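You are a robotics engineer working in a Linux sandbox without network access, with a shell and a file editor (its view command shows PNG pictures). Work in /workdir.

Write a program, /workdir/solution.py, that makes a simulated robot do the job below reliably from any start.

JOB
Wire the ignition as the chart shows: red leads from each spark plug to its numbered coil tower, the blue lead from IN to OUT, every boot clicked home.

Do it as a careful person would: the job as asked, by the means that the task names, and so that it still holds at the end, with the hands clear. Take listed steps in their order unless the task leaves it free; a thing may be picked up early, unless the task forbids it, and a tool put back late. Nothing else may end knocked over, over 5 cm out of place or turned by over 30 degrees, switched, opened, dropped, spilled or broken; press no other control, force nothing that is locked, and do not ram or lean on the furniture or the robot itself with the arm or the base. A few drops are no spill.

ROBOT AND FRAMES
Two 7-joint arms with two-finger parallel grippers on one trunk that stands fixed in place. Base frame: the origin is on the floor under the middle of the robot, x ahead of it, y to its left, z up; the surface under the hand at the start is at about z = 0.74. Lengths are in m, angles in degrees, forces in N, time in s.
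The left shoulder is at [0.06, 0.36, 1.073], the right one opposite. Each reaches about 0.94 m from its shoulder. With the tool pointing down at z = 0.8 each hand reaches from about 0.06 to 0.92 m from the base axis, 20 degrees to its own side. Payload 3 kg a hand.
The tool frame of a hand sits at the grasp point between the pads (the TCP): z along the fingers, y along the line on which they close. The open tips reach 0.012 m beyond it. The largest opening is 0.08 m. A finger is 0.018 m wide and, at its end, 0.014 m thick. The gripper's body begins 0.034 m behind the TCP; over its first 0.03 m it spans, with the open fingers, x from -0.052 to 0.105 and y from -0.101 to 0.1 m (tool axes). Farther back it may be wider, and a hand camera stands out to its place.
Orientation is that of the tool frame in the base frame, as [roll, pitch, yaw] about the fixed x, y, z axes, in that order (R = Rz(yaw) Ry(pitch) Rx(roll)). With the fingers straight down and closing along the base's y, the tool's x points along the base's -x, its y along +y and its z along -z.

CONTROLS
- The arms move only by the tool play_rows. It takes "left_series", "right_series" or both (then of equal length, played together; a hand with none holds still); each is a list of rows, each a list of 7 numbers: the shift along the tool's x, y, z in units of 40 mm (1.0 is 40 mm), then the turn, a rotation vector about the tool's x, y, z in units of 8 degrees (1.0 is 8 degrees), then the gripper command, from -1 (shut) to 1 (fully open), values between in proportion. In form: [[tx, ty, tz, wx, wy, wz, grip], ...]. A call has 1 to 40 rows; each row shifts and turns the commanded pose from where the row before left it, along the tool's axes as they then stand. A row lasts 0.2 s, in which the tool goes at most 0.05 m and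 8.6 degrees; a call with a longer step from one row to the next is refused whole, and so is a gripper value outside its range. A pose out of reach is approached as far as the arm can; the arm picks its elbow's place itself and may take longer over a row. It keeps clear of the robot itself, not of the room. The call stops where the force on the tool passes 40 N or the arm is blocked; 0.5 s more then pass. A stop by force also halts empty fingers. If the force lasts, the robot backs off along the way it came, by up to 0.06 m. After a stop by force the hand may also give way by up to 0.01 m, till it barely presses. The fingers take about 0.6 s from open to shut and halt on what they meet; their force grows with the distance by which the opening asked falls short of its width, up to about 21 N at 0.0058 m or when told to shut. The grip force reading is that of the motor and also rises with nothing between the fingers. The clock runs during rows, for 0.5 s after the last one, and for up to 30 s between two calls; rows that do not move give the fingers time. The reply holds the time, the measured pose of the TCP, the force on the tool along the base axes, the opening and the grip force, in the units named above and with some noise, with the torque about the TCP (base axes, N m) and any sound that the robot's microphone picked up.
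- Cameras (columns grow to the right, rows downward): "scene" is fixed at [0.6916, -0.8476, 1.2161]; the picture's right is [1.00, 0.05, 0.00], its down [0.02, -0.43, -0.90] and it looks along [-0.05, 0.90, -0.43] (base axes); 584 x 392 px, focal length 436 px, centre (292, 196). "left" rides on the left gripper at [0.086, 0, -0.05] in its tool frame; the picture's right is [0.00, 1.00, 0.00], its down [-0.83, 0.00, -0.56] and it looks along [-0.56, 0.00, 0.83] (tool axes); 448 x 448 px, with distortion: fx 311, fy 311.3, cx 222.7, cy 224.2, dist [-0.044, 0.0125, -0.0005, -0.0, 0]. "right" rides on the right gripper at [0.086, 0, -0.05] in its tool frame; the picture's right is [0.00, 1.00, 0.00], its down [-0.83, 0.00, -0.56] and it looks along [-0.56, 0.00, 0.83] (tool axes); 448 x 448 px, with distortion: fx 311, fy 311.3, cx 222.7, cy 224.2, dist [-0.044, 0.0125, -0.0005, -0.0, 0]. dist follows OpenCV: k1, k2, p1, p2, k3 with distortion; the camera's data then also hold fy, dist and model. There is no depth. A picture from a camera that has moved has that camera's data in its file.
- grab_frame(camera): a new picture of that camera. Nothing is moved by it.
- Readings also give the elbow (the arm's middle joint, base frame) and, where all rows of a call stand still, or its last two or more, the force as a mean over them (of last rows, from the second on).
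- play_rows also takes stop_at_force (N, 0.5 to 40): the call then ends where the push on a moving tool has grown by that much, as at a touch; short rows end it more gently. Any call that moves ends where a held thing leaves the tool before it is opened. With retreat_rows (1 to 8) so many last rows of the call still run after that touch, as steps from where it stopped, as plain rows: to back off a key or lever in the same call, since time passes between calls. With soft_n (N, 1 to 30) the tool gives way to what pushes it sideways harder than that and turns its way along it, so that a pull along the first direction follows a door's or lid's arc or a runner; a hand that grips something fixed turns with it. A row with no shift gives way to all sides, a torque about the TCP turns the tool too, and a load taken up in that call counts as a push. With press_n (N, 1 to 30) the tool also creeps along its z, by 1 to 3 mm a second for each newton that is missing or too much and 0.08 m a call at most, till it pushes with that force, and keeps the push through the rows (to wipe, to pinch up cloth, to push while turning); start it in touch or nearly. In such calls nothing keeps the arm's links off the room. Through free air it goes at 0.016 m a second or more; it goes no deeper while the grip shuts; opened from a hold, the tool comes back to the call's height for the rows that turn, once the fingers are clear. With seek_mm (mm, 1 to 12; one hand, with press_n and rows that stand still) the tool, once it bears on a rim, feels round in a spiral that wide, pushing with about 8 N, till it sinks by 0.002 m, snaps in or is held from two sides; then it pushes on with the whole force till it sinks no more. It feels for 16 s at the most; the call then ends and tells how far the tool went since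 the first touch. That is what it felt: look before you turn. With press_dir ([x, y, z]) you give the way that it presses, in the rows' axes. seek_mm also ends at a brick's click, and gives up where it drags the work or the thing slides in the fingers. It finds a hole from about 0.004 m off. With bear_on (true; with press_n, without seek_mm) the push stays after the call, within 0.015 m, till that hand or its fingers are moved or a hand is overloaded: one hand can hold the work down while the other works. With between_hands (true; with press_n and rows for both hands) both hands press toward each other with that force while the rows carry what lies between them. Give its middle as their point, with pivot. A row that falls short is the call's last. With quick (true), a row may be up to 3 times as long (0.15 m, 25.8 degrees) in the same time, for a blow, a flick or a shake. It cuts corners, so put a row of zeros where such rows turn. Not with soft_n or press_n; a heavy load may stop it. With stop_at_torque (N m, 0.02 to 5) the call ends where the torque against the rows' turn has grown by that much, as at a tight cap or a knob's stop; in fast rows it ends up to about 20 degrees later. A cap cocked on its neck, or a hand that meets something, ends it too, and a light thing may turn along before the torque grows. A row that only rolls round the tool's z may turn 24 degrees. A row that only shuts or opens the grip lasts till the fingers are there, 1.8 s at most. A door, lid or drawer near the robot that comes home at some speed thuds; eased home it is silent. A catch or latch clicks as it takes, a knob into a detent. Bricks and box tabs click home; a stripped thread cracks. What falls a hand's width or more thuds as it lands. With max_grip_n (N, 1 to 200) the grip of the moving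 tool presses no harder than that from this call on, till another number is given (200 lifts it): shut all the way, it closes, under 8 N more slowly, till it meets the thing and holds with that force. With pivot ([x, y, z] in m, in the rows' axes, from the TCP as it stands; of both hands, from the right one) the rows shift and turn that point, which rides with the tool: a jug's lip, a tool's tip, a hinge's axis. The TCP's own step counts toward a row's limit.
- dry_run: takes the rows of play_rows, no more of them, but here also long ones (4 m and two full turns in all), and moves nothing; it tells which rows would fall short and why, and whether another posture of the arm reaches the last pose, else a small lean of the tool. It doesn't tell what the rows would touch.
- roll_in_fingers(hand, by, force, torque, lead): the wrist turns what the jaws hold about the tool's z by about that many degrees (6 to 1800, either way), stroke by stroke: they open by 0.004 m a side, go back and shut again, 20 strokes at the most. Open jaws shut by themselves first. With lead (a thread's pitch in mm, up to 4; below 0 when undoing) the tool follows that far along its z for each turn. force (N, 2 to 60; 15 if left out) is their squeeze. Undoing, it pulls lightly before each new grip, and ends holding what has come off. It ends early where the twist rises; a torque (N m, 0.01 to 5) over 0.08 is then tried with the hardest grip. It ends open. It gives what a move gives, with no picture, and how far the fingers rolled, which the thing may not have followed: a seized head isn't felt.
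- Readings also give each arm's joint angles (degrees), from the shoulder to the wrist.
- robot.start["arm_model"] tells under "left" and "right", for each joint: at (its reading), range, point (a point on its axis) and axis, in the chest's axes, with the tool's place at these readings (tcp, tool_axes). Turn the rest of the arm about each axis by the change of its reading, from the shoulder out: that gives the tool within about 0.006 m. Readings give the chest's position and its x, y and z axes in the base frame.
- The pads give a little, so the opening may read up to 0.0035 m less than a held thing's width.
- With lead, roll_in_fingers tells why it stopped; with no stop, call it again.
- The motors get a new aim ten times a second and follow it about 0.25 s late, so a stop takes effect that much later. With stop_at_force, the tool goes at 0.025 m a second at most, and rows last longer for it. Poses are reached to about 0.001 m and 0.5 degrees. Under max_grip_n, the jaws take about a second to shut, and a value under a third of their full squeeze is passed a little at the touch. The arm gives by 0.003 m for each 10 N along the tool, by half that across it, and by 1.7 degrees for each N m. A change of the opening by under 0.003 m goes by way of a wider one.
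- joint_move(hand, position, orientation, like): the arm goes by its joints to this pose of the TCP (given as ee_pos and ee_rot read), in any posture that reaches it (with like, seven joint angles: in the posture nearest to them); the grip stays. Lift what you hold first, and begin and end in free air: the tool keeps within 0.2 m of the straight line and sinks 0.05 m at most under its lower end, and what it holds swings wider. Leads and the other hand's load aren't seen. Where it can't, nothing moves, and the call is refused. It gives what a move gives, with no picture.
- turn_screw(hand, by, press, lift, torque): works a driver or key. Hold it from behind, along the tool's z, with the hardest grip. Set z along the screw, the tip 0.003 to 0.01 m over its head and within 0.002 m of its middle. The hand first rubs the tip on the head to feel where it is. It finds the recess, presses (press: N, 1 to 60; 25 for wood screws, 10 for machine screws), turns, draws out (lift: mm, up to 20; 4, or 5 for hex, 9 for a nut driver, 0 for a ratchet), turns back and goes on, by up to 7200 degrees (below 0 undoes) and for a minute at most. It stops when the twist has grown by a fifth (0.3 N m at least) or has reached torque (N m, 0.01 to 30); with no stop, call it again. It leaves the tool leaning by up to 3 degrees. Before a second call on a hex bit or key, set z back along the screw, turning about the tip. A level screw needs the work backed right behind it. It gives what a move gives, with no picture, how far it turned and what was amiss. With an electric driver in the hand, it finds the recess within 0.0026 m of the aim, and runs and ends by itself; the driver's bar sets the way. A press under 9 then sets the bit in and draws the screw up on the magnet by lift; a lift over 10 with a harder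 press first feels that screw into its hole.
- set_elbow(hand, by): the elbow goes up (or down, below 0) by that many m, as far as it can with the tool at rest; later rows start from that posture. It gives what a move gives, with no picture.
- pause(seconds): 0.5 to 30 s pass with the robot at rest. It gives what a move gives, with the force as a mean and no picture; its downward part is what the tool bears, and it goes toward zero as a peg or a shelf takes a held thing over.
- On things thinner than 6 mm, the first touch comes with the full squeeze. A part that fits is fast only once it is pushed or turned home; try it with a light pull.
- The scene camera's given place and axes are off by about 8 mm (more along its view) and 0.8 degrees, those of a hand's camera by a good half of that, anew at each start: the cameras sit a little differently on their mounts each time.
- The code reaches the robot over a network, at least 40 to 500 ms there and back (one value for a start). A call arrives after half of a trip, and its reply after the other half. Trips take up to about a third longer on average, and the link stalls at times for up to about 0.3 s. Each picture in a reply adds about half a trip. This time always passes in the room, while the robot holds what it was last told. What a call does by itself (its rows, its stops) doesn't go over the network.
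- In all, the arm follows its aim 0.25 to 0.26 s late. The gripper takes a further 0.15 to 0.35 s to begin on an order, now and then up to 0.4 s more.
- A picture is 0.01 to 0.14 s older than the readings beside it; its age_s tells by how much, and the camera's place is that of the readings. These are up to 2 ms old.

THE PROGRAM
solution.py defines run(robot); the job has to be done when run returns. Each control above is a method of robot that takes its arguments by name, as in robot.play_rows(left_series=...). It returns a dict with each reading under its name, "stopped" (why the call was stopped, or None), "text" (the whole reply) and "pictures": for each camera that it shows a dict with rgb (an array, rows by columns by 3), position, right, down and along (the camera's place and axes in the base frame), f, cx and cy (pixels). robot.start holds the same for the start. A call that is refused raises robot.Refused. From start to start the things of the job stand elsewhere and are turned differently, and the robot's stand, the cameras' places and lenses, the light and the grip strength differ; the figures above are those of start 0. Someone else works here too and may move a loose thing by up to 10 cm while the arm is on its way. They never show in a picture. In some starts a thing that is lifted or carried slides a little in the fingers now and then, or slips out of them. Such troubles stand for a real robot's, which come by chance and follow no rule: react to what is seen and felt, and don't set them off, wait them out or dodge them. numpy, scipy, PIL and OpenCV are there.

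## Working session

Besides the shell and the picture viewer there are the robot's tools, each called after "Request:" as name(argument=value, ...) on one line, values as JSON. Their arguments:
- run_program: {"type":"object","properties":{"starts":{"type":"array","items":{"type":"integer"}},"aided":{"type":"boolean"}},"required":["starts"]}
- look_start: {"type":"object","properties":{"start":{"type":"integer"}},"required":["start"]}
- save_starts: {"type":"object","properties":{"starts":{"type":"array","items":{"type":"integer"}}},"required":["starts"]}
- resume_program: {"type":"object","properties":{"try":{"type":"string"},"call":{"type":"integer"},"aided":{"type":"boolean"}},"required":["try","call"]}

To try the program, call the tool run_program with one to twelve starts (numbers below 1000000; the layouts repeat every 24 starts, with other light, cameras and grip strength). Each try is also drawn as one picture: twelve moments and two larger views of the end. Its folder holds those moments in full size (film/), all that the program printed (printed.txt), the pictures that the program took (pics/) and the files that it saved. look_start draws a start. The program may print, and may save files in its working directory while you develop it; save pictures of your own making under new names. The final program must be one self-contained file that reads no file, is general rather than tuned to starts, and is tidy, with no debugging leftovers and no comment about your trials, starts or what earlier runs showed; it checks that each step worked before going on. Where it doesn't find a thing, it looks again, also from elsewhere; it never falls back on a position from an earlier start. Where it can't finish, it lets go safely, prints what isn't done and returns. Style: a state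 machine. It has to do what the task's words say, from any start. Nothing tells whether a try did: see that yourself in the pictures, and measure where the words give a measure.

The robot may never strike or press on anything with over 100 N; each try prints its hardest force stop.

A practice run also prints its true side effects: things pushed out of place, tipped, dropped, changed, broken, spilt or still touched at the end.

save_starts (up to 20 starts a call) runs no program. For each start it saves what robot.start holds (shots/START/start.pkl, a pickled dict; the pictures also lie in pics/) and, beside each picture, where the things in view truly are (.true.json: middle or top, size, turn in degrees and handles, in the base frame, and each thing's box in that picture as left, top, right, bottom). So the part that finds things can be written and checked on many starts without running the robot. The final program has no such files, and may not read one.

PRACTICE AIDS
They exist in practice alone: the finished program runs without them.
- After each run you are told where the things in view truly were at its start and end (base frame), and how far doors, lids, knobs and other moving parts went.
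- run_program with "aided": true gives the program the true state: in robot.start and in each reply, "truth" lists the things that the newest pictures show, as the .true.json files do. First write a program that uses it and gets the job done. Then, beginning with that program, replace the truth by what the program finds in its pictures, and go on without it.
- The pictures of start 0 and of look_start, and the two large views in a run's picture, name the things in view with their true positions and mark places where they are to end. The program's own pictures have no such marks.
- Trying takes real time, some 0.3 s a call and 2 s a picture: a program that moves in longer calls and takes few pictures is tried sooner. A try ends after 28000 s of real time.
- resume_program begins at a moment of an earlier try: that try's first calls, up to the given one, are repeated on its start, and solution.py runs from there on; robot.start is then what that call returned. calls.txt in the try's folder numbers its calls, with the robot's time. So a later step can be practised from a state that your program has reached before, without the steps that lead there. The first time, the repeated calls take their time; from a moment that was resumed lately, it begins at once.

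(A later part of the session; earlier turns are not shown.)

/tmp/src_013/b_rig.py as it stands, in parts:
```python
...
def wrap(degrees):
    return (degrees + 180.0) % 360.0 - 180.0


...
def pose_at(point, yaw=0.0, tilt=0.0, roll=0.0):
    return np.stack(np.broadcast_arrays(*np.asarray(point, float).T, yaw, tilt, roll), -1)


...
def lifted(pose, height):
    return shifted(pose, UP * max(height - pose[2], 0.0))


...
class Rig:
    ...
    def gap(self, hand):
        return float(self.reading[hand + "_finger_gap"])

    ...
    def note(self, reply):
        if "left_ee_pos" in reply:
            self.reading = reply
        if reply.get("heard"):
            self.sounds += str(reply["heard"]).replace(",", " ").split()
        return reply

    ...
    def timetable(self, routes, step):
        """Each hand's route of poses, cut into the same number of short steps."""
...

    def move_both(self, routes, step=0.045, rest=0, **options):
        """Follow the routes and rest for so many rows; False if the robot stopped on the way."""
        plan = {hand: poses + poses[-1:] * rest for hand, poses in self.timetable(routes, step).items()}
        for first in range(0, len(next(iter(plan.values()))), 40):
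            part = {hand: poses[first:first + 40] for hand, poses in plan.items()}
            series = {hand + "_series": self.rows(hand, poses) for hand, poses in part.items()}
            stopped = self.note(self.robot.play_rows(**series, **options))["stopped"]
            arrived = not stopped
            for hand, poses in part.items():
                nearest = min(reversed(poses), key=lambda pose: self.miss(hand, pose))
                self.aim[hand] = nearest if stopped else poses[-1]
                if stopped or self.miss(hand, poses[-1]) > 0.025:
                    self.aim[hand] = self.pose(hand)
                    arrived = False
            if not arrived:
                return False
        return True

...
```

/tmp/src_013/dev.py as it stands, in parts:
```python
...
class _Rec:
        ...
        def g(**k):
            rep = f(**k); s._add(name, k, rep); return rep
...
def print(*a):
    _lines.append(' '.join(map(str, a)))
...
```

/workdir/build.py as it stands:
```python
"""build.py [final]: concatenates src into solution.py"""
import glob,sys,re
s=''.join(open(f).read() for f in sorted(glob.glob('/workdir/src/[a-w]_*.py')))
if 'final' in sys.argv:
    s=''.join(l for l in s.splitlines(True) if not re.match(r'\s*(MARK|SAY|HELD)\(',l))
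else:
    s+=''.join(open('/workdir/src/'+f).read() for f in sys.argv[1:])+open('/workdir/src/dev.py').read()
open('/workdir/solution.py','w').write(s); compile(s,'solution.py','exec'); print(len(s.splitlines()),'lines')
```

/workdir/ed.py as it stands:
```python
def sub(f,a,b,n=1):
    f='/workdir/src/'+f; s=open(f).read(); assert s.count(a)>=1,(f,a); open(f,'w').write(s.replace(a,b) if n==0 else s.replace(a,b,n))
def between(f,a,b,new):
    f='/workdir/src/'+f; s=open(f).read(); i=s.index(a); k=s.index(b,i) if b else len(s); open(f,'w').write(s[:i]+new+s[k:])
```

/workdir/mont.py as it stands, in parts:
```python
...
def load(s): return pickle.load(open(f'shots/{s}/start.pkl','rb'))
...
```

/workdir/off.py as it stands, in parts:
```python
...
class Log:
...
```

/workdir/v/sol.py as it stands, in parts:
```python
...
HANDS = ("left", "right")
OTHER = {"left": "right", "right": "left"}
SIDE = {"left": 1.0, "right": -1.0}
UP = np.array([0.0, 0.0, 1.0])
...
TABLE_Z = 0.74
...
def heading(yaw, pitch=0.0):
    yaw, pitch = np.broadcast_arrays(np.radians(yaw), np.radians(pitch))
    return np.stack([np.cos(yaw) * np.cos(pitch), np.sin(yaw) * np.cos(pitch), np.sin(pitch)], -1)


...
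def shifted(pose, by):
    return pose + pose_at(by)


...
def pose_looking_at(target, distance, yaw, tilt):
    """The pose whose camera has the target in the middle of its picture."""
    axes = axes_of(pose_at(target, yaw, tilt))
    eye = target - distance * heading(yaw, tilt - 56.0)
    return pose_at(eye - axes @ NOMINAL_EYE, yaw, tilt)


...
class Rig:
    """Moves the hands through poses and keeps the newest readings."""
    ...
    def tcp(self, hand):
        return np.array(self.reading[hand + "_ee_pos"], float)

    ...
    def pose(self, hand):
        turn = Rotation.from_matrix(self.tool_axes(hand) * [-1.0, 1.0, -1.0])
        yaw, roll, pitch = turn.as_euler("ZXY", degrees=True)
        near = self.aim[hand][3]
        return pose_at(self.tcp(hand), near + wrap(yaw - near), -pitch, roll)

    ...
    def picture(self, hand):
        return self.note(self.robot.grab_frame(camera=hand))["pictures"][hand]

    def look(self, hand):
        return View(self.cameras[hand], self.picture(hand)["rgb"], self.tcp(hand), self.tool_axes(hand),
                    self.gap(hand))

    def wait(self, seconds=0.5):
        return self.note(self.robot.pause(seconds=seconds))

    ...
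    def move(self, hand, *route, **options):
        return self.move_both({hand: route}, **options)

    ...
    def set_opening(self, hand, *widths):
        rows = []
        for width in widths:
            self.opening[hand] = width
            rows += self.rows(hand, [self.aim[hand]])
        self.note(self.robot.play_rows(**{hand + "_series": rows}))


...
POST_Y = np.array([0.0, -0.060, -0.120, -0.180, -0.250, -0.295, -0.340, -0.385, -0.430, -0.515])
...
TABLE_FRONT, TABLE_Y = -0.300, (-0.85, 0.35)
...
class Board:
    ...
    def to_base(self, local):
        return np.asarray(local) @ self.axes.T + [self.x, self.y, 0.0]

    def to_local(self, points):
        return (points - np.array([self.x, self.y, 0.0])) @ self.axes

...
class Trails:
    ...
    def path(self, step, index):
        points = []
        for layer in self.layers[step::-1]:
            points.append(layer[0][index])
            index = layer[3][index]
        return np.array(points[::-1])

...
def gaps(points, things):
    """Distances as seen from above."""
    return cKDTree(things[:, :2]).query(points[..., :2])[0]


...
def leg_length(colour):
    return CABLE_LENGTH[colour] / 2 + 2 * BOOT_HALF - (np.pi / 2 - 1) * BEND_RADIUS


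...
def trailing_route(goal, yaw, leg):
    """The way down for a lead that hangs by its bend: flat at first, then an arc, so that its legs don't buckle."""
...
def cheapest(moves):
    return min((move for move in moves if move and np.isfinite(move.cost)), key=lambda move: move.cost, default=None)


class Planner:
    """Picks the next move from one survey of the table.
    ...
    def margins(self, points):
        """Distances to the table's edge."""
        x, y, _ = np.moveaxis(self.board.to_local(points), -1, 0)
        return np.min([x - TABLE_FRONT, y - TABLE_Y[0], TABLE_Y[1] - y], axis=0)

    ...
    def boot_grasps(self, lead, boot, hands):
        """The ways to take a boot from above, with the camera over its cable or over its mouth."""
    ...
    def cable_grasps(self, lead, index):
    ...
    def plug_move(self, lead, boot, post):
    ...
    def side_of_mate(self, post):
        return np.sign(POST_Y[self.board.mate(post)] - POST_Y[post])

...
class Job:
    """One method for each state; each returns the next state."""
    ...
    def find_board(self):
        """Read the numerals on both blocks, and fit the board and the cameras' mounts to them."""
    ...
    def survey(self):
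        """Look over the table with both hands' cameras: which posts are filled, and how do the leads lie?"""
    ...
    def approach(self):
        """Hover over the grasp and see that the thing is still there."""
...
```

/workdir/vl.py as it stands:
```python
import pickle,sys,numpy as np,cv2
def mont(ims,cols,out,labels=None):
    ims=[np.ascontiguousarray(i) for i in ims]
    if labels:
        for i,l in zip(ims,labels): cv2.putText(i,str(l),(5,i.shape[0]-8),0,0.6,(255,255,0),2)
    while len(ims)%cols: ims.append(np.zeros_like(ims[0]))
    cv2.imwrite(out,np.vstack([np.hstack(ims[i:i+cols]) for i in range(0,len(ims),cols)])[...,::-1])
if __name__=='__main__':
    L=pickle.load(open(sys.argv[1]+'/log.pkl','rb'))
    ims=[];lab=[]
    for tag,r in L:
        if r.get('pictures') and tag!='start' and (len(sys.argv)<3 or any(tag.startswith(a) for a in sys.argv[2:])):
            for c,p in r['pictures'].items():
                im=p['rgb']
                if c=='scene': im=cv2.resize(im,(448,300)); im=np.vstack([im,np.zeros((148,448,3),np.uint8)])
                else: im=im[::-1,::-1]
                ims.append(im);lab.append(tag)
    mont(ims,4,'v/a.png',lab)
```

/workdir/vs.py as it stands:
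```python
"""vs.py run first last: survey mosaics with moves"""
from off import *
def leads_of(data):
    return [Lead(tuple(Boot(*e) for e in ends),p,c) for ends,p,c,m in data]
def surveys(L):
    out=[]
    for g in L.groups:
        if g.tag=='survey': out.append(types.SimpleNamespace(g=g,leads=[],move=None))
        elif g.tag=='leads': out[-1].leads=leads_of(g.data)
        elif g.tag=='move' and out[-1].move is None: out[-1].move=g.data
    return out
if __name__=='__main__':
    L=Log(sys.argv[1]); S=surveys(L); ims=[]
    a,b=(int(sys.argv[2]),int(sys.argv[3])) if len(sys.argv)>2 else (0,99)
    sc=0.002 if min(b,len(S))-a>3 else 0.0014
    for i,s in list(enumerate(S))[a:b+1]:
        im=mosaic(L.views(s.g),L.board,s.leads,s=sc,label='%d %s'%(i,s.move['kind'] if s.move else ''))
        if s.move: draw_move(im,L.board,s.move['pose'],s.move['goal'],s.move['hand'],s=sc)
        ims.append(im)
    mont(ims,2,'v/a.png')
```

View /workdir/v/a.png

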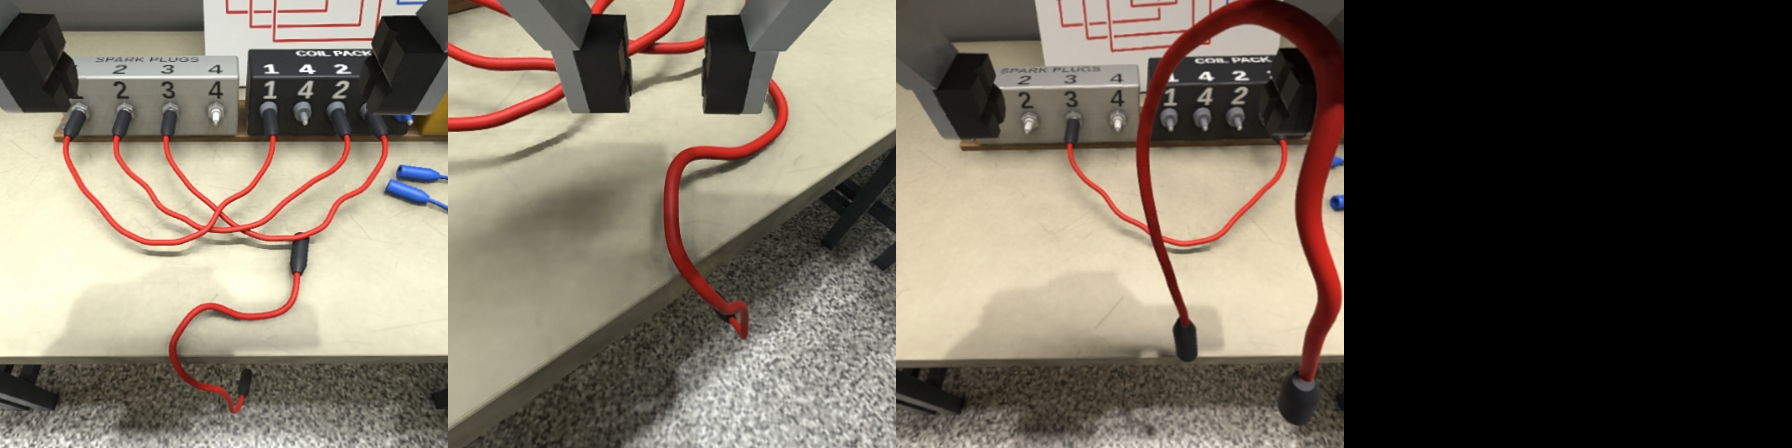

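```bash
cd /workdir && cat > src/x_hook.py <<'E'

def run(robot):
    rig = Rig(robot); h = min(HANDS, key=rig.gap); o = OTHER[h]; rig.opening[h] = 0.0
    p = rig.pose(h); ims = []
    rig.move(o, pose_looking_at(p[:3] + [0, 0.05 * SIDE[h], 0], 0.33, 125 * SIDE[h] if 0 else 50 * SIDE[h], 25), rest=2)
    def shot(): ims.append(np.vstack([rig.look(k).rgb[::-1, ::-1, ::-1].astype(np.uint8) for k in (o, h)]))
    shot()
    p[2] = 0.7545; rig.move(h, p, step=0.005, stop_at_force=4); shot()
    rig.set_opening(h, 0.0095, 0.048); shot()
    rig.move(h, shifted(p, 0.03 * UP), step=0.012); shot()
    cv2.imwrite('hook.png', np.hstack(ims)); print('ok')
E
python build.py x_hook.py
```

```text
1588 lines
```

Request:
resume_program(try="013_start11", call=129)

```text
start 11: the program ran to its end; ended at 328 s after 14 calls; force stops 0; side effects: ig lead4 is still touched; picture: runs/014_start11/film.png
truly, at the start (base frame, m): red lead middle [0.654, 0.151, 0.744]; black lead boot middle [0.573, 0.247, 0.749], turned 23.0 degrees; black lead boot middle [0.639, 0.275, 0.749], turned 23.0 degrees; red lead middle [0.592, -0.092, 0.744]; black lead boot middle [0.561, 0.028, 0.749], turned -2.0 degrees; black lead boot middle [0.633, 0.025, 0.749], turned -2.0 degrees; red lead middle [0.649, -0.33, 0.744]; black lead boot middle [0.603, -0.446, 0.749], turned 175.0 degrees; black lead boot middle [0.675, -0.452, 0.749], turned 175.0 degrees; red lead middle [0.743, 0.192, 0.744]; black lead boot middle [0.726, 0.071, 0.749], turned -171.0 degrees; black lead boot middle [0.786, 0.076, 0.749], turned -176.0 degrees; blue lead middle [0.751, -0.355, 0.744]; blue lead boot middle [0.705, -0.266, 0.749], turned 6.0 degrees; blue lead boot middle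 [0.777, -0.258, 0.749], turned 6.0 degrees
truly, at the end (base frame, m): red lead middle [0.641, 0.349, 0.744]; black lead boot middle [0.689, 0.474, 0.749], turned -42.0 degrees; black lead boot middle [0.771, 0.381, 0.749], turned -55.0 degrees; red lead middle [0.69, -0.047, 0.777]; black lead boot middle [0.788, 0.086, 0.795], turned -90.0 degrees; black lead boot middle [0.788, -0.179, 0.795], turned -90.0 degrees; red lead middle [0.649, -0.33, 0.744]; black lead boot middle [0.603, -0.446, 0.749], turned 175.0 degrees; black lead boot middle [0.675, -0.452, 0.749], turned 175.0 degrees; red lead middle [0.571, -0.049, 0.725]; black lead boot middle [0.668, 0.066, 0.75], turned -20.0 degrees; black lead boot middle [0.553, -0.047, 0.562], turned 13.0 degrees; blue lead middle [0.751, -0.355, 0.744]; blue lead boot middle [0.705, -0.266, 0.749], turned 6.0 degrees; blue lead boot middle [0.777, -0.258, 0.749], turned 6.0 degrees
ok real 23 cpu 1
```

View /workdir/runs/014_start11/hook.png

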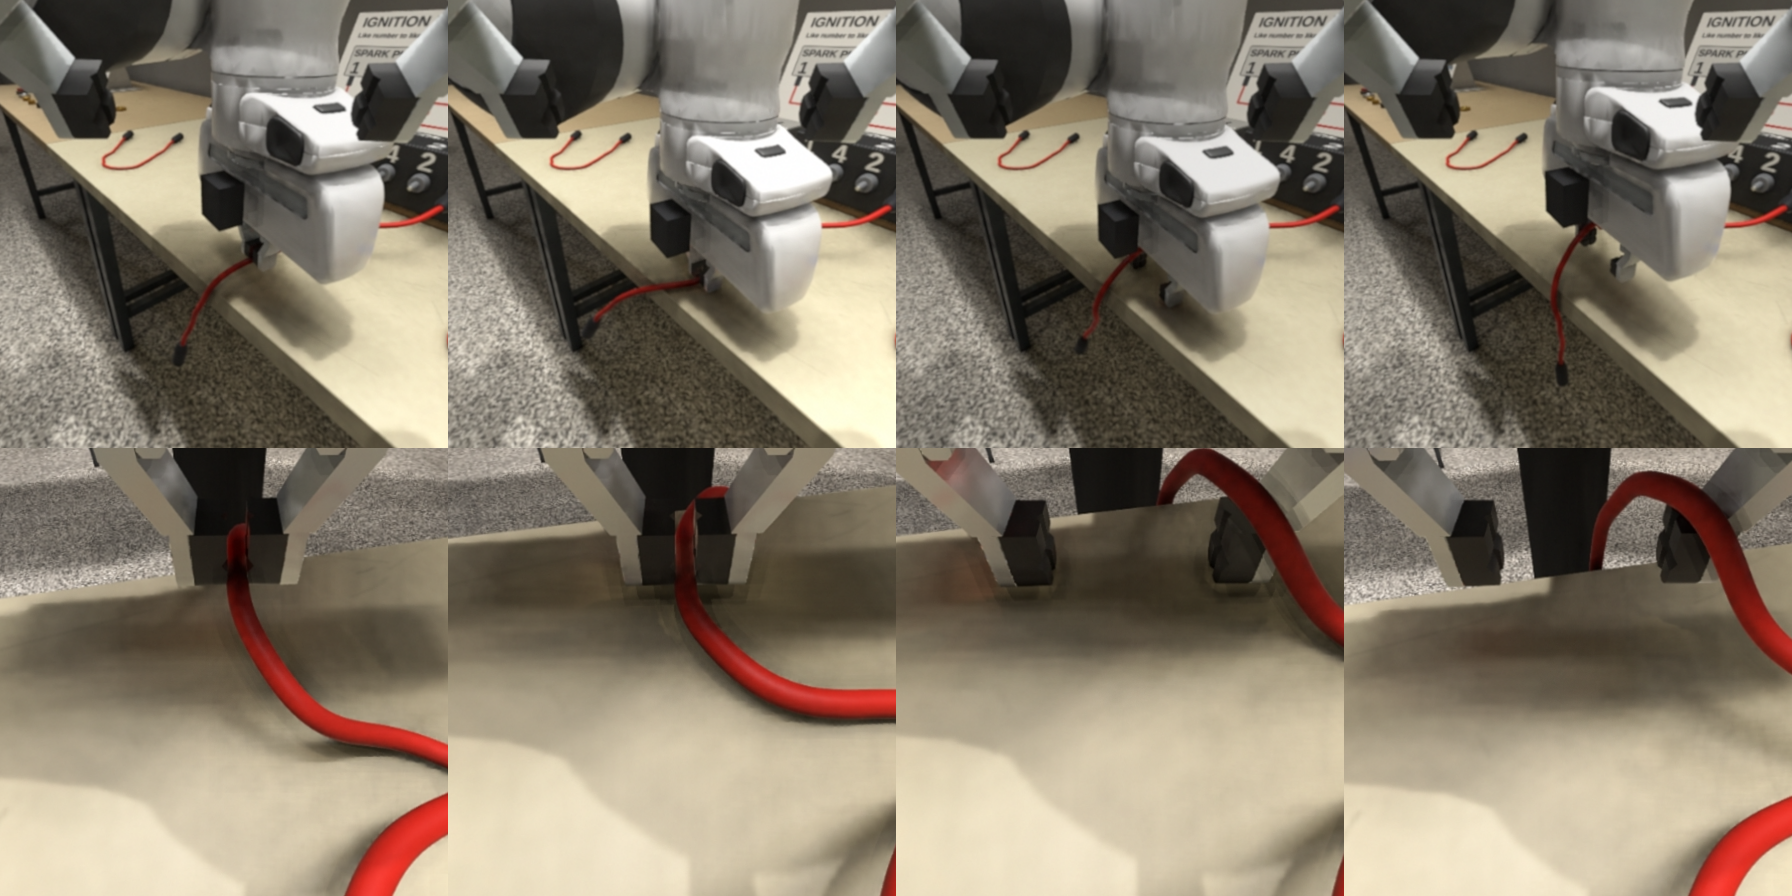

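```bash
cd /workdir && cat > t_carry.py <<'E'
"""t_carry.py RUNPREFIX: how carried leads landed"""
from vs import *
ims=[]
for run in sorted(glob.glob('runs/%s*'%sys.argv[1])):
    L=Log(run); S=surveys(L)
    for i,(s,n) in enumerate(zip(S,S[1:])):
        m=s.move
        if not m or 'carry' not in m['kind']: continue
        a=min(s.leads,key=lambda l:cKDTree(l.path).query(m['pose'][:3])[0]); c=[l for l in n.leads if len(l.loose)==2 and l.colour==a.colour]
        if not c: continue
        b=min(c,key=lambda l:np.linalg.norm(l.bend-m['goal'][:3]))
        k=cKDTree(a.path).query(m['pose'][:3])[1]-len(a.path)//2; yaw=float(m['kind'][5:])
        R=Rotation.from_euler('z',m['goal'][3]-m['pose'][3],degrees=True)
        pred=R.apply(a.points-m['pose'][:3])+m['goal'][:3]
        im=np.full((170,170,3),255,np.uint8); o=m['goal'][:3]+0.1*heading(yaw)
        px=lambda P:np.round(np.stack([85+(o[1]-P[...,1])/.002,85+(o[0]-P[...,0])/.002],-1)).astype(np.int32)
        im[max(px(L.board.to_base([TABLE_FRONT,0,0]))[1],0):]=200
        for l in n.leads: cv2.polylines(im,[px(l.points)],False,(170,170,170),1)
        cv2.line(im,tuple(map(int,px(m['goal']))),tuple(map(int,px(m['goal'][:3]+0.29*heading(yaw)))),(0,200,0),1)
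        cv2.polylines(im,[px(pred)],False,(0,0,255),1); cv2.polylines(im,[px(b.points)],False,(255,0,0),2)
        cv2.putText(im,'%s:%d k%d'%(run.split('start')[1],i,k),(2,12),0,0.42,(0,0,0),1); im[0]=0; im[:,0]=0
        ims.append(im)
mont(ims,9,'v/a.png')
E
python t_carry.py 013
```

```text
(no output)
```

View /workdir/v/a.png

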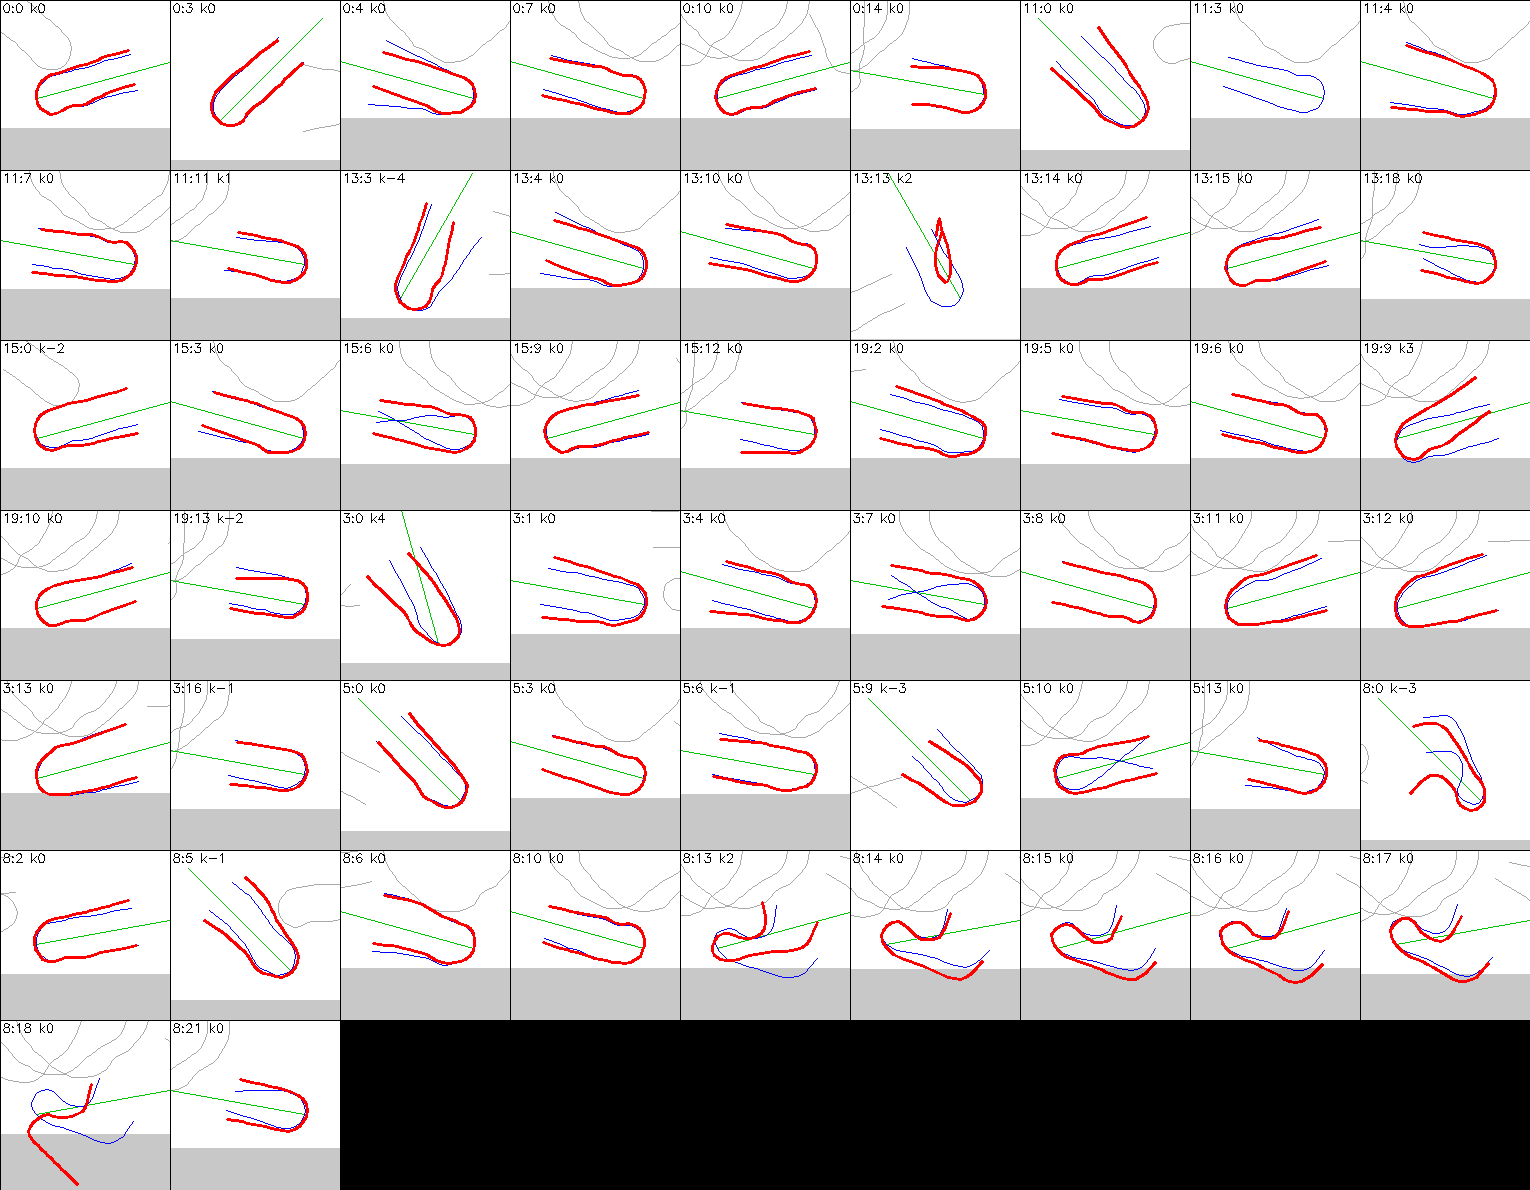

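```bash
cd /workdir && ls shots | tr '\n' ' '; ls shots/1 shots/1/pics; python - <<'E'
import json,glob,numpy as np
for s in range(24):
    f=glob.glob('shots/%d/pics/*scene.true.json'%s)
    if not f: print(s,'none'); continue
    T=json.load(open(f[0])); T=T if isinstance(T,list) else T.get('things',T)
    out=[]
    for i,t in enumerate(T):
        if 'boot' not in t['name'] and i+2<len(T) and all('boot' in u['name'] for u in T[i+1:i+3]):
            m=(np.array(T[i+1]['centre'])+T[i+2]['centre'])/2-t['centre']; y=np.radians(T[i+1]['yaw']+90)
            out.append('%s%3.0f/%3.0f'%(t['name'][0],(m[0]*np.cos(y)+m[1]*np.sin(y))*1e3,(-m[0]*np.sin(y)+m[1]*np.cos(y))*1e3))
    print(s,*out,sep='  ')
E
```

```text
0 1 10 11 12 13 14 15 16 17 18 19 2 20 21 22 23 3 4 5 6 7 8 9 shots/1:
pics
start.pkl

shots/1/pics:
000_left.json
000_left.png
000_left.true.json
000_right.json
000_right.png
000_right.true.json
000_scene.json
000_scene.png
000_scene.true.json
0  r119/-11  r120/  1  r119/  8  r119/  1  b 93/ -6
1  r119/  1  r119/  0  r120/  1  r116/ 18  b 94/ -0
2  r119/ -1  r119/ -1  r120/ -1  r119/ -4  b 94/  0
3  r119/ -0  r119/ -3  r119/  3  r120/  0  b 94/  0
4  r 98/-50  r120/ -0  r113/ 31  r119/ -6  b 94/ -1
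5  r119/  0  r119/ -1  r119/  2  r120/  1  b 94/  0
6  r118/-12  r120/  1  r120/ -1  r119/  0  b 79/-11
7  r117/-13  r114/  3  r119/  1  r119/ -1  b 94/  0
8  r118/-14  r 71/-65  r119/  0  r119/ -0  b 94/ -0
9  r120/ -1  r119/ -1  r119/ -1  r119/ -6  b 94/ -0
10  r116/  4  r120/  0  r101/ 47  r119/  1  b 92/  9
11  r120/  1  r119/ -1  r119/  0  r119/ -6  b 94/  0
12  r119/  0  r119/  6  r119/ -3  r119/ -1  b 94/  1
13  r120/ -0  r119/  1  r118/  6  r119/ -1  b 94/  5
14  r119/  1  r120/ -0  r119/  1  r119/  0  b 93/  3
15  r119/ -6  r120/ -1  r119/ -2  r112/-29  b 94/ -0
16  r120/ -0  r118/  0  r120/ -0  r119/  0  b 93/ -1
17  r119/ -0  r 98/-50  r119/ -1  r119/ -1  b 94/  1
18  r120/ -0  r119/  0  r118/ 10  r117/-19  b 84/ 30
19  r119/ -0  r119/  0  r119/  1  r119/  1  b 94/  0
20  r119/  0  r120/  0  r120/ -2  r120/ -1  b 94/ -1
21  r119/ -1  r 87/-58  r120/ -1  r120/  0  b 94/  0
22  r120/  1  r119/  1  r119/  1  r119/  5  b 87/  1
23  r119/  0  r119/  1  r119/ -1  r119/ -1  b 93/ -1
```

```bash
cd /workdir && python - <<'E'
import pickle,numpy as np,cv2
from vl import mont
ims=[];lab=[]
for s in [4,6,7,10,17,18,21,22,1]:
    d=pickle.load(open('shots/%d/start.pkl'%s,'rb')); p=d['pictures']['scene']
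    K=np.array([[p['f'],0,p['cx']],[0,p['f'],p['cy']],[0,0,1]]); R=np.array([p['right'],p['down'],p['along']]); sc=0.002
    H=K@R@np.array([[0,-sc,0],[-sc,0,0],np.array([0.85,0.52,0.744])-p['position']]).T
    ims.append(cv2.warpPerspective(np.asarray(p['rgb']),H,(520,190),flags=cv2.INTER_CUBIC|cv2.WARP_INVERSE_MAP)); lab.append(s)
mont(ims,3,'v/a.png',lab)
E
```

```text
(no output)
```

View /workdir/v/a.png

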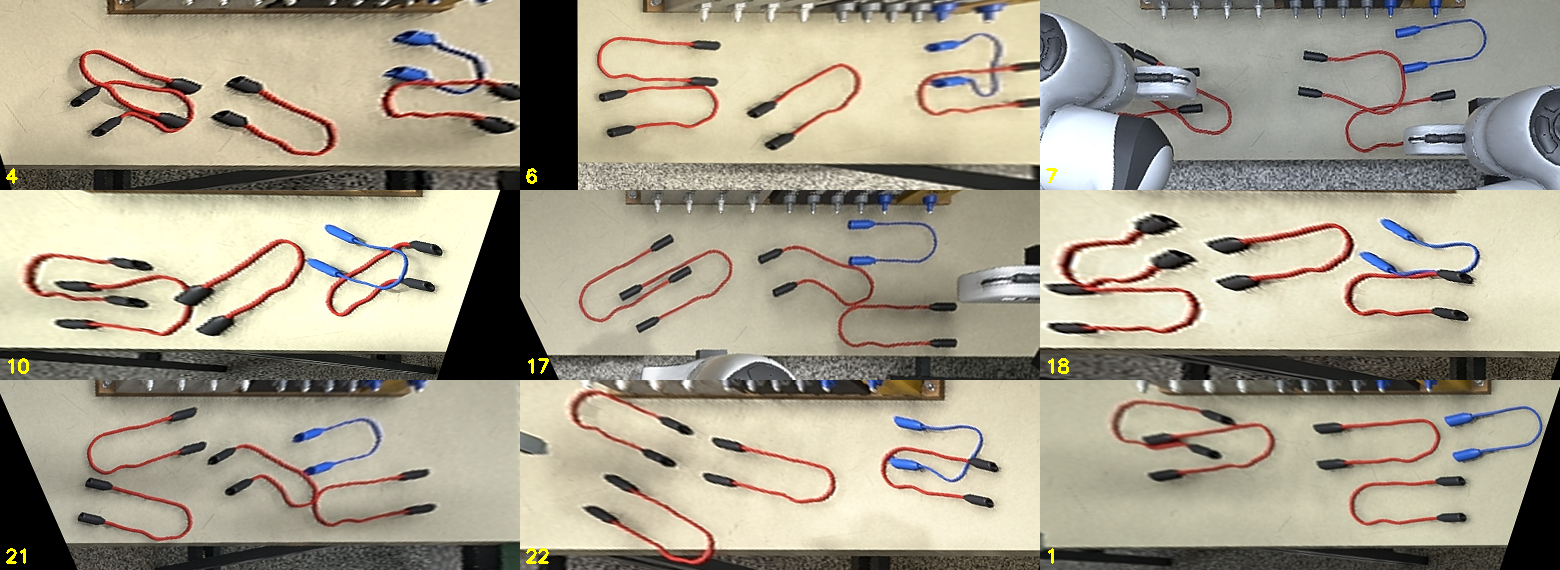

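```bash
cd /workdir && cat > t_ready.py <<'E'
"""t_ready.py RUNPREFIX: terms of the ready test after each staging"""
from vs import *
for run in sorted(glob.glob('runs/%s*'%sys.argv[1])):
    L=Log(run); S=surveys(L); B=L.board
    for i,(s,n) in enumerate(zip(S,S[1:])):
        m=s.move
        if not m or 'carry' not in m['kind'] or not n.move: continue
        c=[l for l in n.leads if len(l.loose)==2 and np.linalg.norm(l.bend-m['goal'][:3])<0.06]
        if not c or not -0.6<B.to_local(c[0].bend)[1]<0.03: continue
        if 'PLUG' in n.move['kind'] and len(sys.argv)<3: continue
        l=c[0]; P=Planner(B,n.leads,[],[]); taken={e.post for k in n.leads for e in k.ends}
        pair=next(p for p in ([(8,9)] if l.colour=='blue' else [(2,7),(1,6),(0,4),(3,5)]) if not taken&set(p)); post=pair[int(l.yaw>0)]; side=P.side_of_mate(post)
        F,K=sorted(l.ends,key=lambda e:e.middle[0]); mv=P.plug_move(l,K,post)
        print(run[5:],i+1,n.move['kind'],'post',post,'yaw %.0f'%l.yaw,*['%s d%.0f lat%.0f y%.0f p%.0f gap%.0f'%(k,P.margins(e.middle)*1e3,side*(B.to_local(e.middle)[1]-POST_Y[post])*1e3,e.yaw,e.pitch,gaps(e.middle,P.wiring)*1e3) for k,e in zip('FK',(F,K))],mv and round(float(mv.cost),1), len(P.boot_grasps(l,K,HANDS)))
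E
python t_ready.py 013; grep -h -B3 "again" runs/013_*/say.txt | cut -c1-150; grep -h inspect runs/013_*/say.txt | awk '{print $2}' | sort -n | head -5 | tr '\n' ' '; grep -h -c -E "tug|behind" runs/013_*/say.txt | tr '\n' ' '; grep -h "^>" runs/013_*/say.txt | awk '{print $4}' | sed 's/[-0-9]//g' | sort | uniq -c
```

```text
013_start13 15 carry-75 post 3 yaw -73 F d51 lat221 y-73 p0 gap125 K d142 lat198 y-69 p0 gap42 None 0
013_start19 6 carry75 post 4 yaw 77 F d62 lat245 y77 p0 gap149 K d134 lat225 y80 p0 gap81 None 12
013_start19 10 carry-75 post 3 yaw -59 F d93 lat205 y-55 p0 gap82 K d162 lat176 y-54 p0 gap12 None 0
013_start3 8 carry75 post 4 yaw 78 F d55 lat224 y81 p0 gap139 K d138 lat206 y78 p0 gap64 None 0
013_start3 12 carry-75 post 3 yaw -76 F d36 lat219 y-76 p0 gap135 K d146 lat198 y-70 p0 gap38 None 0
013_start3 13 carry-75 post 3 yaw -74 F d37 lat239 y-74 p0 gap147 K d148 lat210 y-72 p0 gap43 None 0
013_start8 14 carry-80 post 3 yaw -56 F d93 lat220 y-21 p0 gap93 K d132 lat110 y11 p3 gap3 None 0
013_start8 15 carry-75 post 3 yaw -84 F d16 lat193 y-43 p0 gap133 K d112 lat129 y-22 p0 gap17 None 0
013_start8 16 carry-75 post 3 yaw -82 F d13 lat236 y-43 p0 gap165 K d104 lat168 y-22 p0 gap53 0.0 24
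013_start8 17 carry-80 post 3 yaw -82 F d7 lat210 y-43 p0 gap151 K d115 lat143 y-18 p0 gap27 2.6 24
013_start8 18 carry-80 post 3 yaw -89 F d21 lat225 y-43 p0 gap151 K d116 lat170 y-27 p0 gap48 0.2 24
> left red PLUG3 (0.657 -0.176 0.756 y-77 t23) op36 c1.7 -> (0.796 0.026 0.795 y-0 t23)
  hover [ 0.9 -0.7  0. ] 1 True 0.85
  down [ 2.2 -0.1  4.  -0.  -0.2  1. ] [0.1 0.  5.1]
left hand, red lead: something is in the fingers' way; looking again
--
  hover [1.2 0.2 0. ] 0 True 0.86
  down [0.4 0.3 0.9 0.2 0.2 0. ] [-0.7  0.6 -0.4]
  gap 0.0172 22.3 [0.9 0.5 0. ]
right hand, red lead: it slipped out; looking again
--
  hover [ 0.6 -0.1  0. ] 1 True 0.84
  down [-0.6  0.3  0.5  0.1 -0.  -0.3] [ 0.5  0.7 -0.4]
  gap 0.0172 21.8 [-0.1 -0.3  0. ]
left hand, red lead: it slipped out; looking again
--
  hover [ 0.4 -0.4  0. ] 1 True 0.85
  down [-0.8  0.2  0.6 -0.2 -0.  -0.1] [-0.8 -0.6 -0.4]
  gap 0.0168 19.5 [-0.1  0.   0.2]
left hand, red lead: it slipped out; looking again
--
> right red PLUG6 (0.669 0.128 0.755 y81 t13) op23 c3.5 -> (0.796 -0.084 0.795 y-0 t13)
  hover [1. 1. 0.] 1 True 0.86
  down [ 0.8  0.7  9.6 -0.3  0.2  0.1] [-0.2  0.2  0.9]
right hand, red lead: something is in the fingers' way; looking again
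0.71 0.74 0.75 0.76 0.77 0 0 0 0 0 0 0 0      81 PLUG
     56 carry
      3 drag
```

```bash
cd /workdir && cat > src/x_hook.py <<'E'

def run(robot):
    rig = Rig(robot); h = min(HANDS, key=rig.gap); o = OTHER[h]; rig.opening[h] = 0.0
    def boots(d=75):
        rig.picture('scene'); T = sorted([t for t in REC.truth if 'boot' in t['name'] and t['centre'][2] > 0.76], key=lambda t: np.linalg.norm((rig.tcp(h) - t['centre'])[:2]))[:2]
        _bi.print(rig.reading['t'], *sorted([np.round([(t['centre'] - rig.tcp(h)) @ heading(d) * 1e3, (t['centre'] - rig.tcp(h)) @ heading(d + 90) * 1e3, (t['centre'][2] - TABLE_Z) * 1e3, t['tilt'] - 90]) for t in T], key=lambda a: a[1]))
    for k in range(8):
        boots()
    for k in range(3):
        rig.wait(2.0); boots(); boots(); boots()
    print('ok')
E
python build.py x_hook.py
```

```text
1588 lines
```

Request:
resume_program(try="013_start11", call=127, aided=true)

```text
start 11: the program ran to its end; ended at 324 s after 22 calls; force stops 0; side effects: ig lead4 is still touched; picture: runs/015_start11/film.png
truly, at the start (base frame, m): red lead middle [0.654, 0.151, 0.744]; black lead boot middle [0.573, 0.247, 0.749], turned 23.0 degrees; black lead boot middle [0.639, 0.275, 0.749], turned 23.0 degrees; red lead middle [0.592, -0.092, 0.744]; black lead boot middle [0.561, 0.028, 0.749], turned -2.0 degrees; black lead boot middle [0.633, 0.025, 0.749], turned -2.0 degrees; red lead middle [0.649, -0.33, 0.744]; black lead boot middle [0.603, -0.446, 0.749], turned 175.0 degrees; black lead boot middle [0.675, -0.452, 0.749], turned 175.0 degrees; red lead middle [0.743, 0.192, 0.744]; black lead boot middle [0.726, 0.071, 0.749], turned -171.0 degrees; black lead boot middle [0.786, 0.076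, 0.749], turned -176.0 degrees; blue lead middle [0.751, -0.355, 0.744]; blue lead boot middle [0.705, -0.266, 0.749], turned 6.0 degrees; blue lead boot middle [0.777, -0.258, 0.749], turned 6.0 degrees
truly, at the end (base frame, m): red lead middle [0.641, 0.349, 0.744]; black lead boot middle [0.689, 0.474, 0.749], turned -42.0 degrees; black lead boot middle [0.771, 0.381, 0.749], turned -55.0 degrees; red lead middle [0.69, -0.047, 0.777]; black lead boot middle [0.788, 0.086, 0.795], turned -90.0 degrees; black lead boot middle [0.788, -0.179, 0.795], turned -90.0 degrees; red lead middle [0.649, -0.33, 0.744]; black lead boot middle [0.603, -0.446, 0.749], turned 175.0 degrees; black lead boot middle [0.675, -0.452, 0.749], turned 175.0 degrees; red lead middle [0.642, 0.196, 0.939]; black lead boot middle [0.681, 0.191, 0.818], turned -11.0 degrees; black lead boot middle [0.603, 0.206, 0.82], turned -11.0 degrees; blue lead middle [0.751, -0.355, 0.744]; blue lead boot middle [0.705, -0.266, 0.749], turned 6.0 degrees; blue lead boot middle [0.777, -0.258, 0.749], turned 6.0 degrees
306.4 [ -2. -36.  78. -85.] [ -8.  43.  80. -85.]
306.4 [ 28. -33.  80. -86.] [ 22.  47.  81. -85.]
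306.4 [-24. -41.  81. -79.] [-28.  38.  82. -79.]
306.4 [ 40. -36.  82. -82.] [ 35.  42.  83. -82.]
306.4 [-27. -39.  81. -78.] [-32.  40.  83. -78.]
306.4 [ 34. -35.  80. -84.] [ 27.  44.  82. -84.]
306.4 [-13. -39.  79. -82.] [-18.  40.  81. -82.]
306.4 [ 14. -37.  79. -89.] [  8.  42.  80. -89.]
314.1 [ 28. -37.  80. -86.] [ 21.  43.  81. -86.]
314.1 [-12. -39.  79. -82.] [-18.  40.  81. -82.]
314.1 [ 17. -37.  79. -89.] [ 12.  42.  80. -88.]
318.4 [ 19. -37.  79. -88.] [ 13.  42.  80. -88.]
318.4 [ -8. -39.  79. -84.] [-14.  41.  80. -84.]
318.4 [ 19. -37.  79. -88.] [ 14.  42.  80. -88.]
322.7 [  8. -38.  78. -88.] [  3.  42.  80. -88.]
322.7 [  2. -38.  78. -87.] [ -4.  42.  80. -86.]
322.7 [ 12. -38.  79. -89.] [  6.  43.  80. -89.]
ok real 26 cpu 1
```

```bash
cd /workdir
python - <<'E'
from ed import *
sub('b_rig.py','''    def move_both(self, routes, step=0.045, rest=0, **options):
        """Follow the routes and rest for so many rows; False if the robot stopped on the way."""
        plan = {hand: poses + poses[-1:] * rest for hand, poses in self.timetable(routes, step).items()}
''','''    def move_both(self, routes, step=0.045, rest=0, eased=False, **options):
        """Follow the routes and rest for so many rows; False if the robot stopped on the way.

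        Eased, each change of speed is spread over the time in which a hanging lead swings to and fro.
        """
        plan = {hand: poses + poses[-1:] * rest for hand, poses in self.timetable(routes, step).items()}
        for hand, rows in product(plan, (4, 5) if eased else ()):
            padded = [self.aim[hand]] * (rows - 1) + plan[hand] + plan[hand][-1:] * (rows - 1)
            plan[hand] = [np.mean(padded[k:k + rows], axis=0) for k in range(len(padded) - rows + 1)]
''')
E
cat > src/x_apex.py <<'E'

def run(robot):
    job = Job(robot); rig = job.rig
    job.find_board(); job.survey()
    lead = min((l for l in job.leads if l.colour == 'red'), key=lambda l: np.linalg.norm(l.path.mean(0)[:2] - (0.62, -0.05)))
    P = Planner(job.board, job.leads, [], [])
    m = job.move = cheapest(g for k in (0, 1, -1) for g in P.cable_grasps(lead, len(lead.path) // 2 + k) if g.hand == 'right' and abs(g.pose[3]) < 90)
    job.approach(); h = m.hand; across = wrap(m.pose[3] - lead.yaw)
    def boots(d, want):
        rig.picture('scene'); T = sorted([t for t in REC.truth if 'black' in t['name']], key=lambda t: np.linalg.norm((want - t['centre']) * [0.5, 1, 3]))[:2]
        return sorted([np.round([(t['centre'] - rig.tcp(h)) @ heading(d) * 1e3, (t['centre'] - rig.tcp(h)) @ heading(d + 90) * 1e3]).astype(int).tolist() for t in T], key=lambda a: a[1])
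    pose = m.pose
    for n in range(12):
        force = (200, 6, 3)[n // 2 % 3]; d = (-90, 90)[n % 2]
        rig.opening[h] = 0.02; rig.move(h, pose, step=0.005, rest=1, stop_at_force=6)
        rig.opening[h] = 0.0; rig.note(robot.play_rows(right_series=rig.rows(h, [rig.aim[h]] * 3), max_grip_n=force))
        goal = pose_at([0.62, job.board.y + (-0.12, -0.38)[n % 2], 0.754], d + across, 0)
        over, *down = trailing_route(goal, d, leg_length('red'))
        rig.move(h, lifted(pose, over[2]), over, step=0.025, eased=True)
        sw = [boots(d, rig.tcp(h) - 0.21 * UP)[0][0] for _ in range(3)]
        rig.move(h, *down, shifted(goal, 0.02 * UP), step=0.012, eased=True)
        rig.move(h, goal, step=0.005, stop_at_force=4); g = rig.gap(h)
        rig.set_opening(h, 0.011, 0.03); rig.move(h, shifted(goal, 0.03 * UP), step=0.012); rig.move(h, shifted(goal, 0.2 * UP))
        print('RES', force, d, 'swing', sw, 'gap', g, *boots(d, goal[:3] + 0.2 * heading(d)))
        pose = shifted(goal, -0.002 * UP); rig.move(h, shifted(goal, 0.03 * UP))
    print('ok')
E
python build.py x_apex.py
```

```text
1609 lines
```

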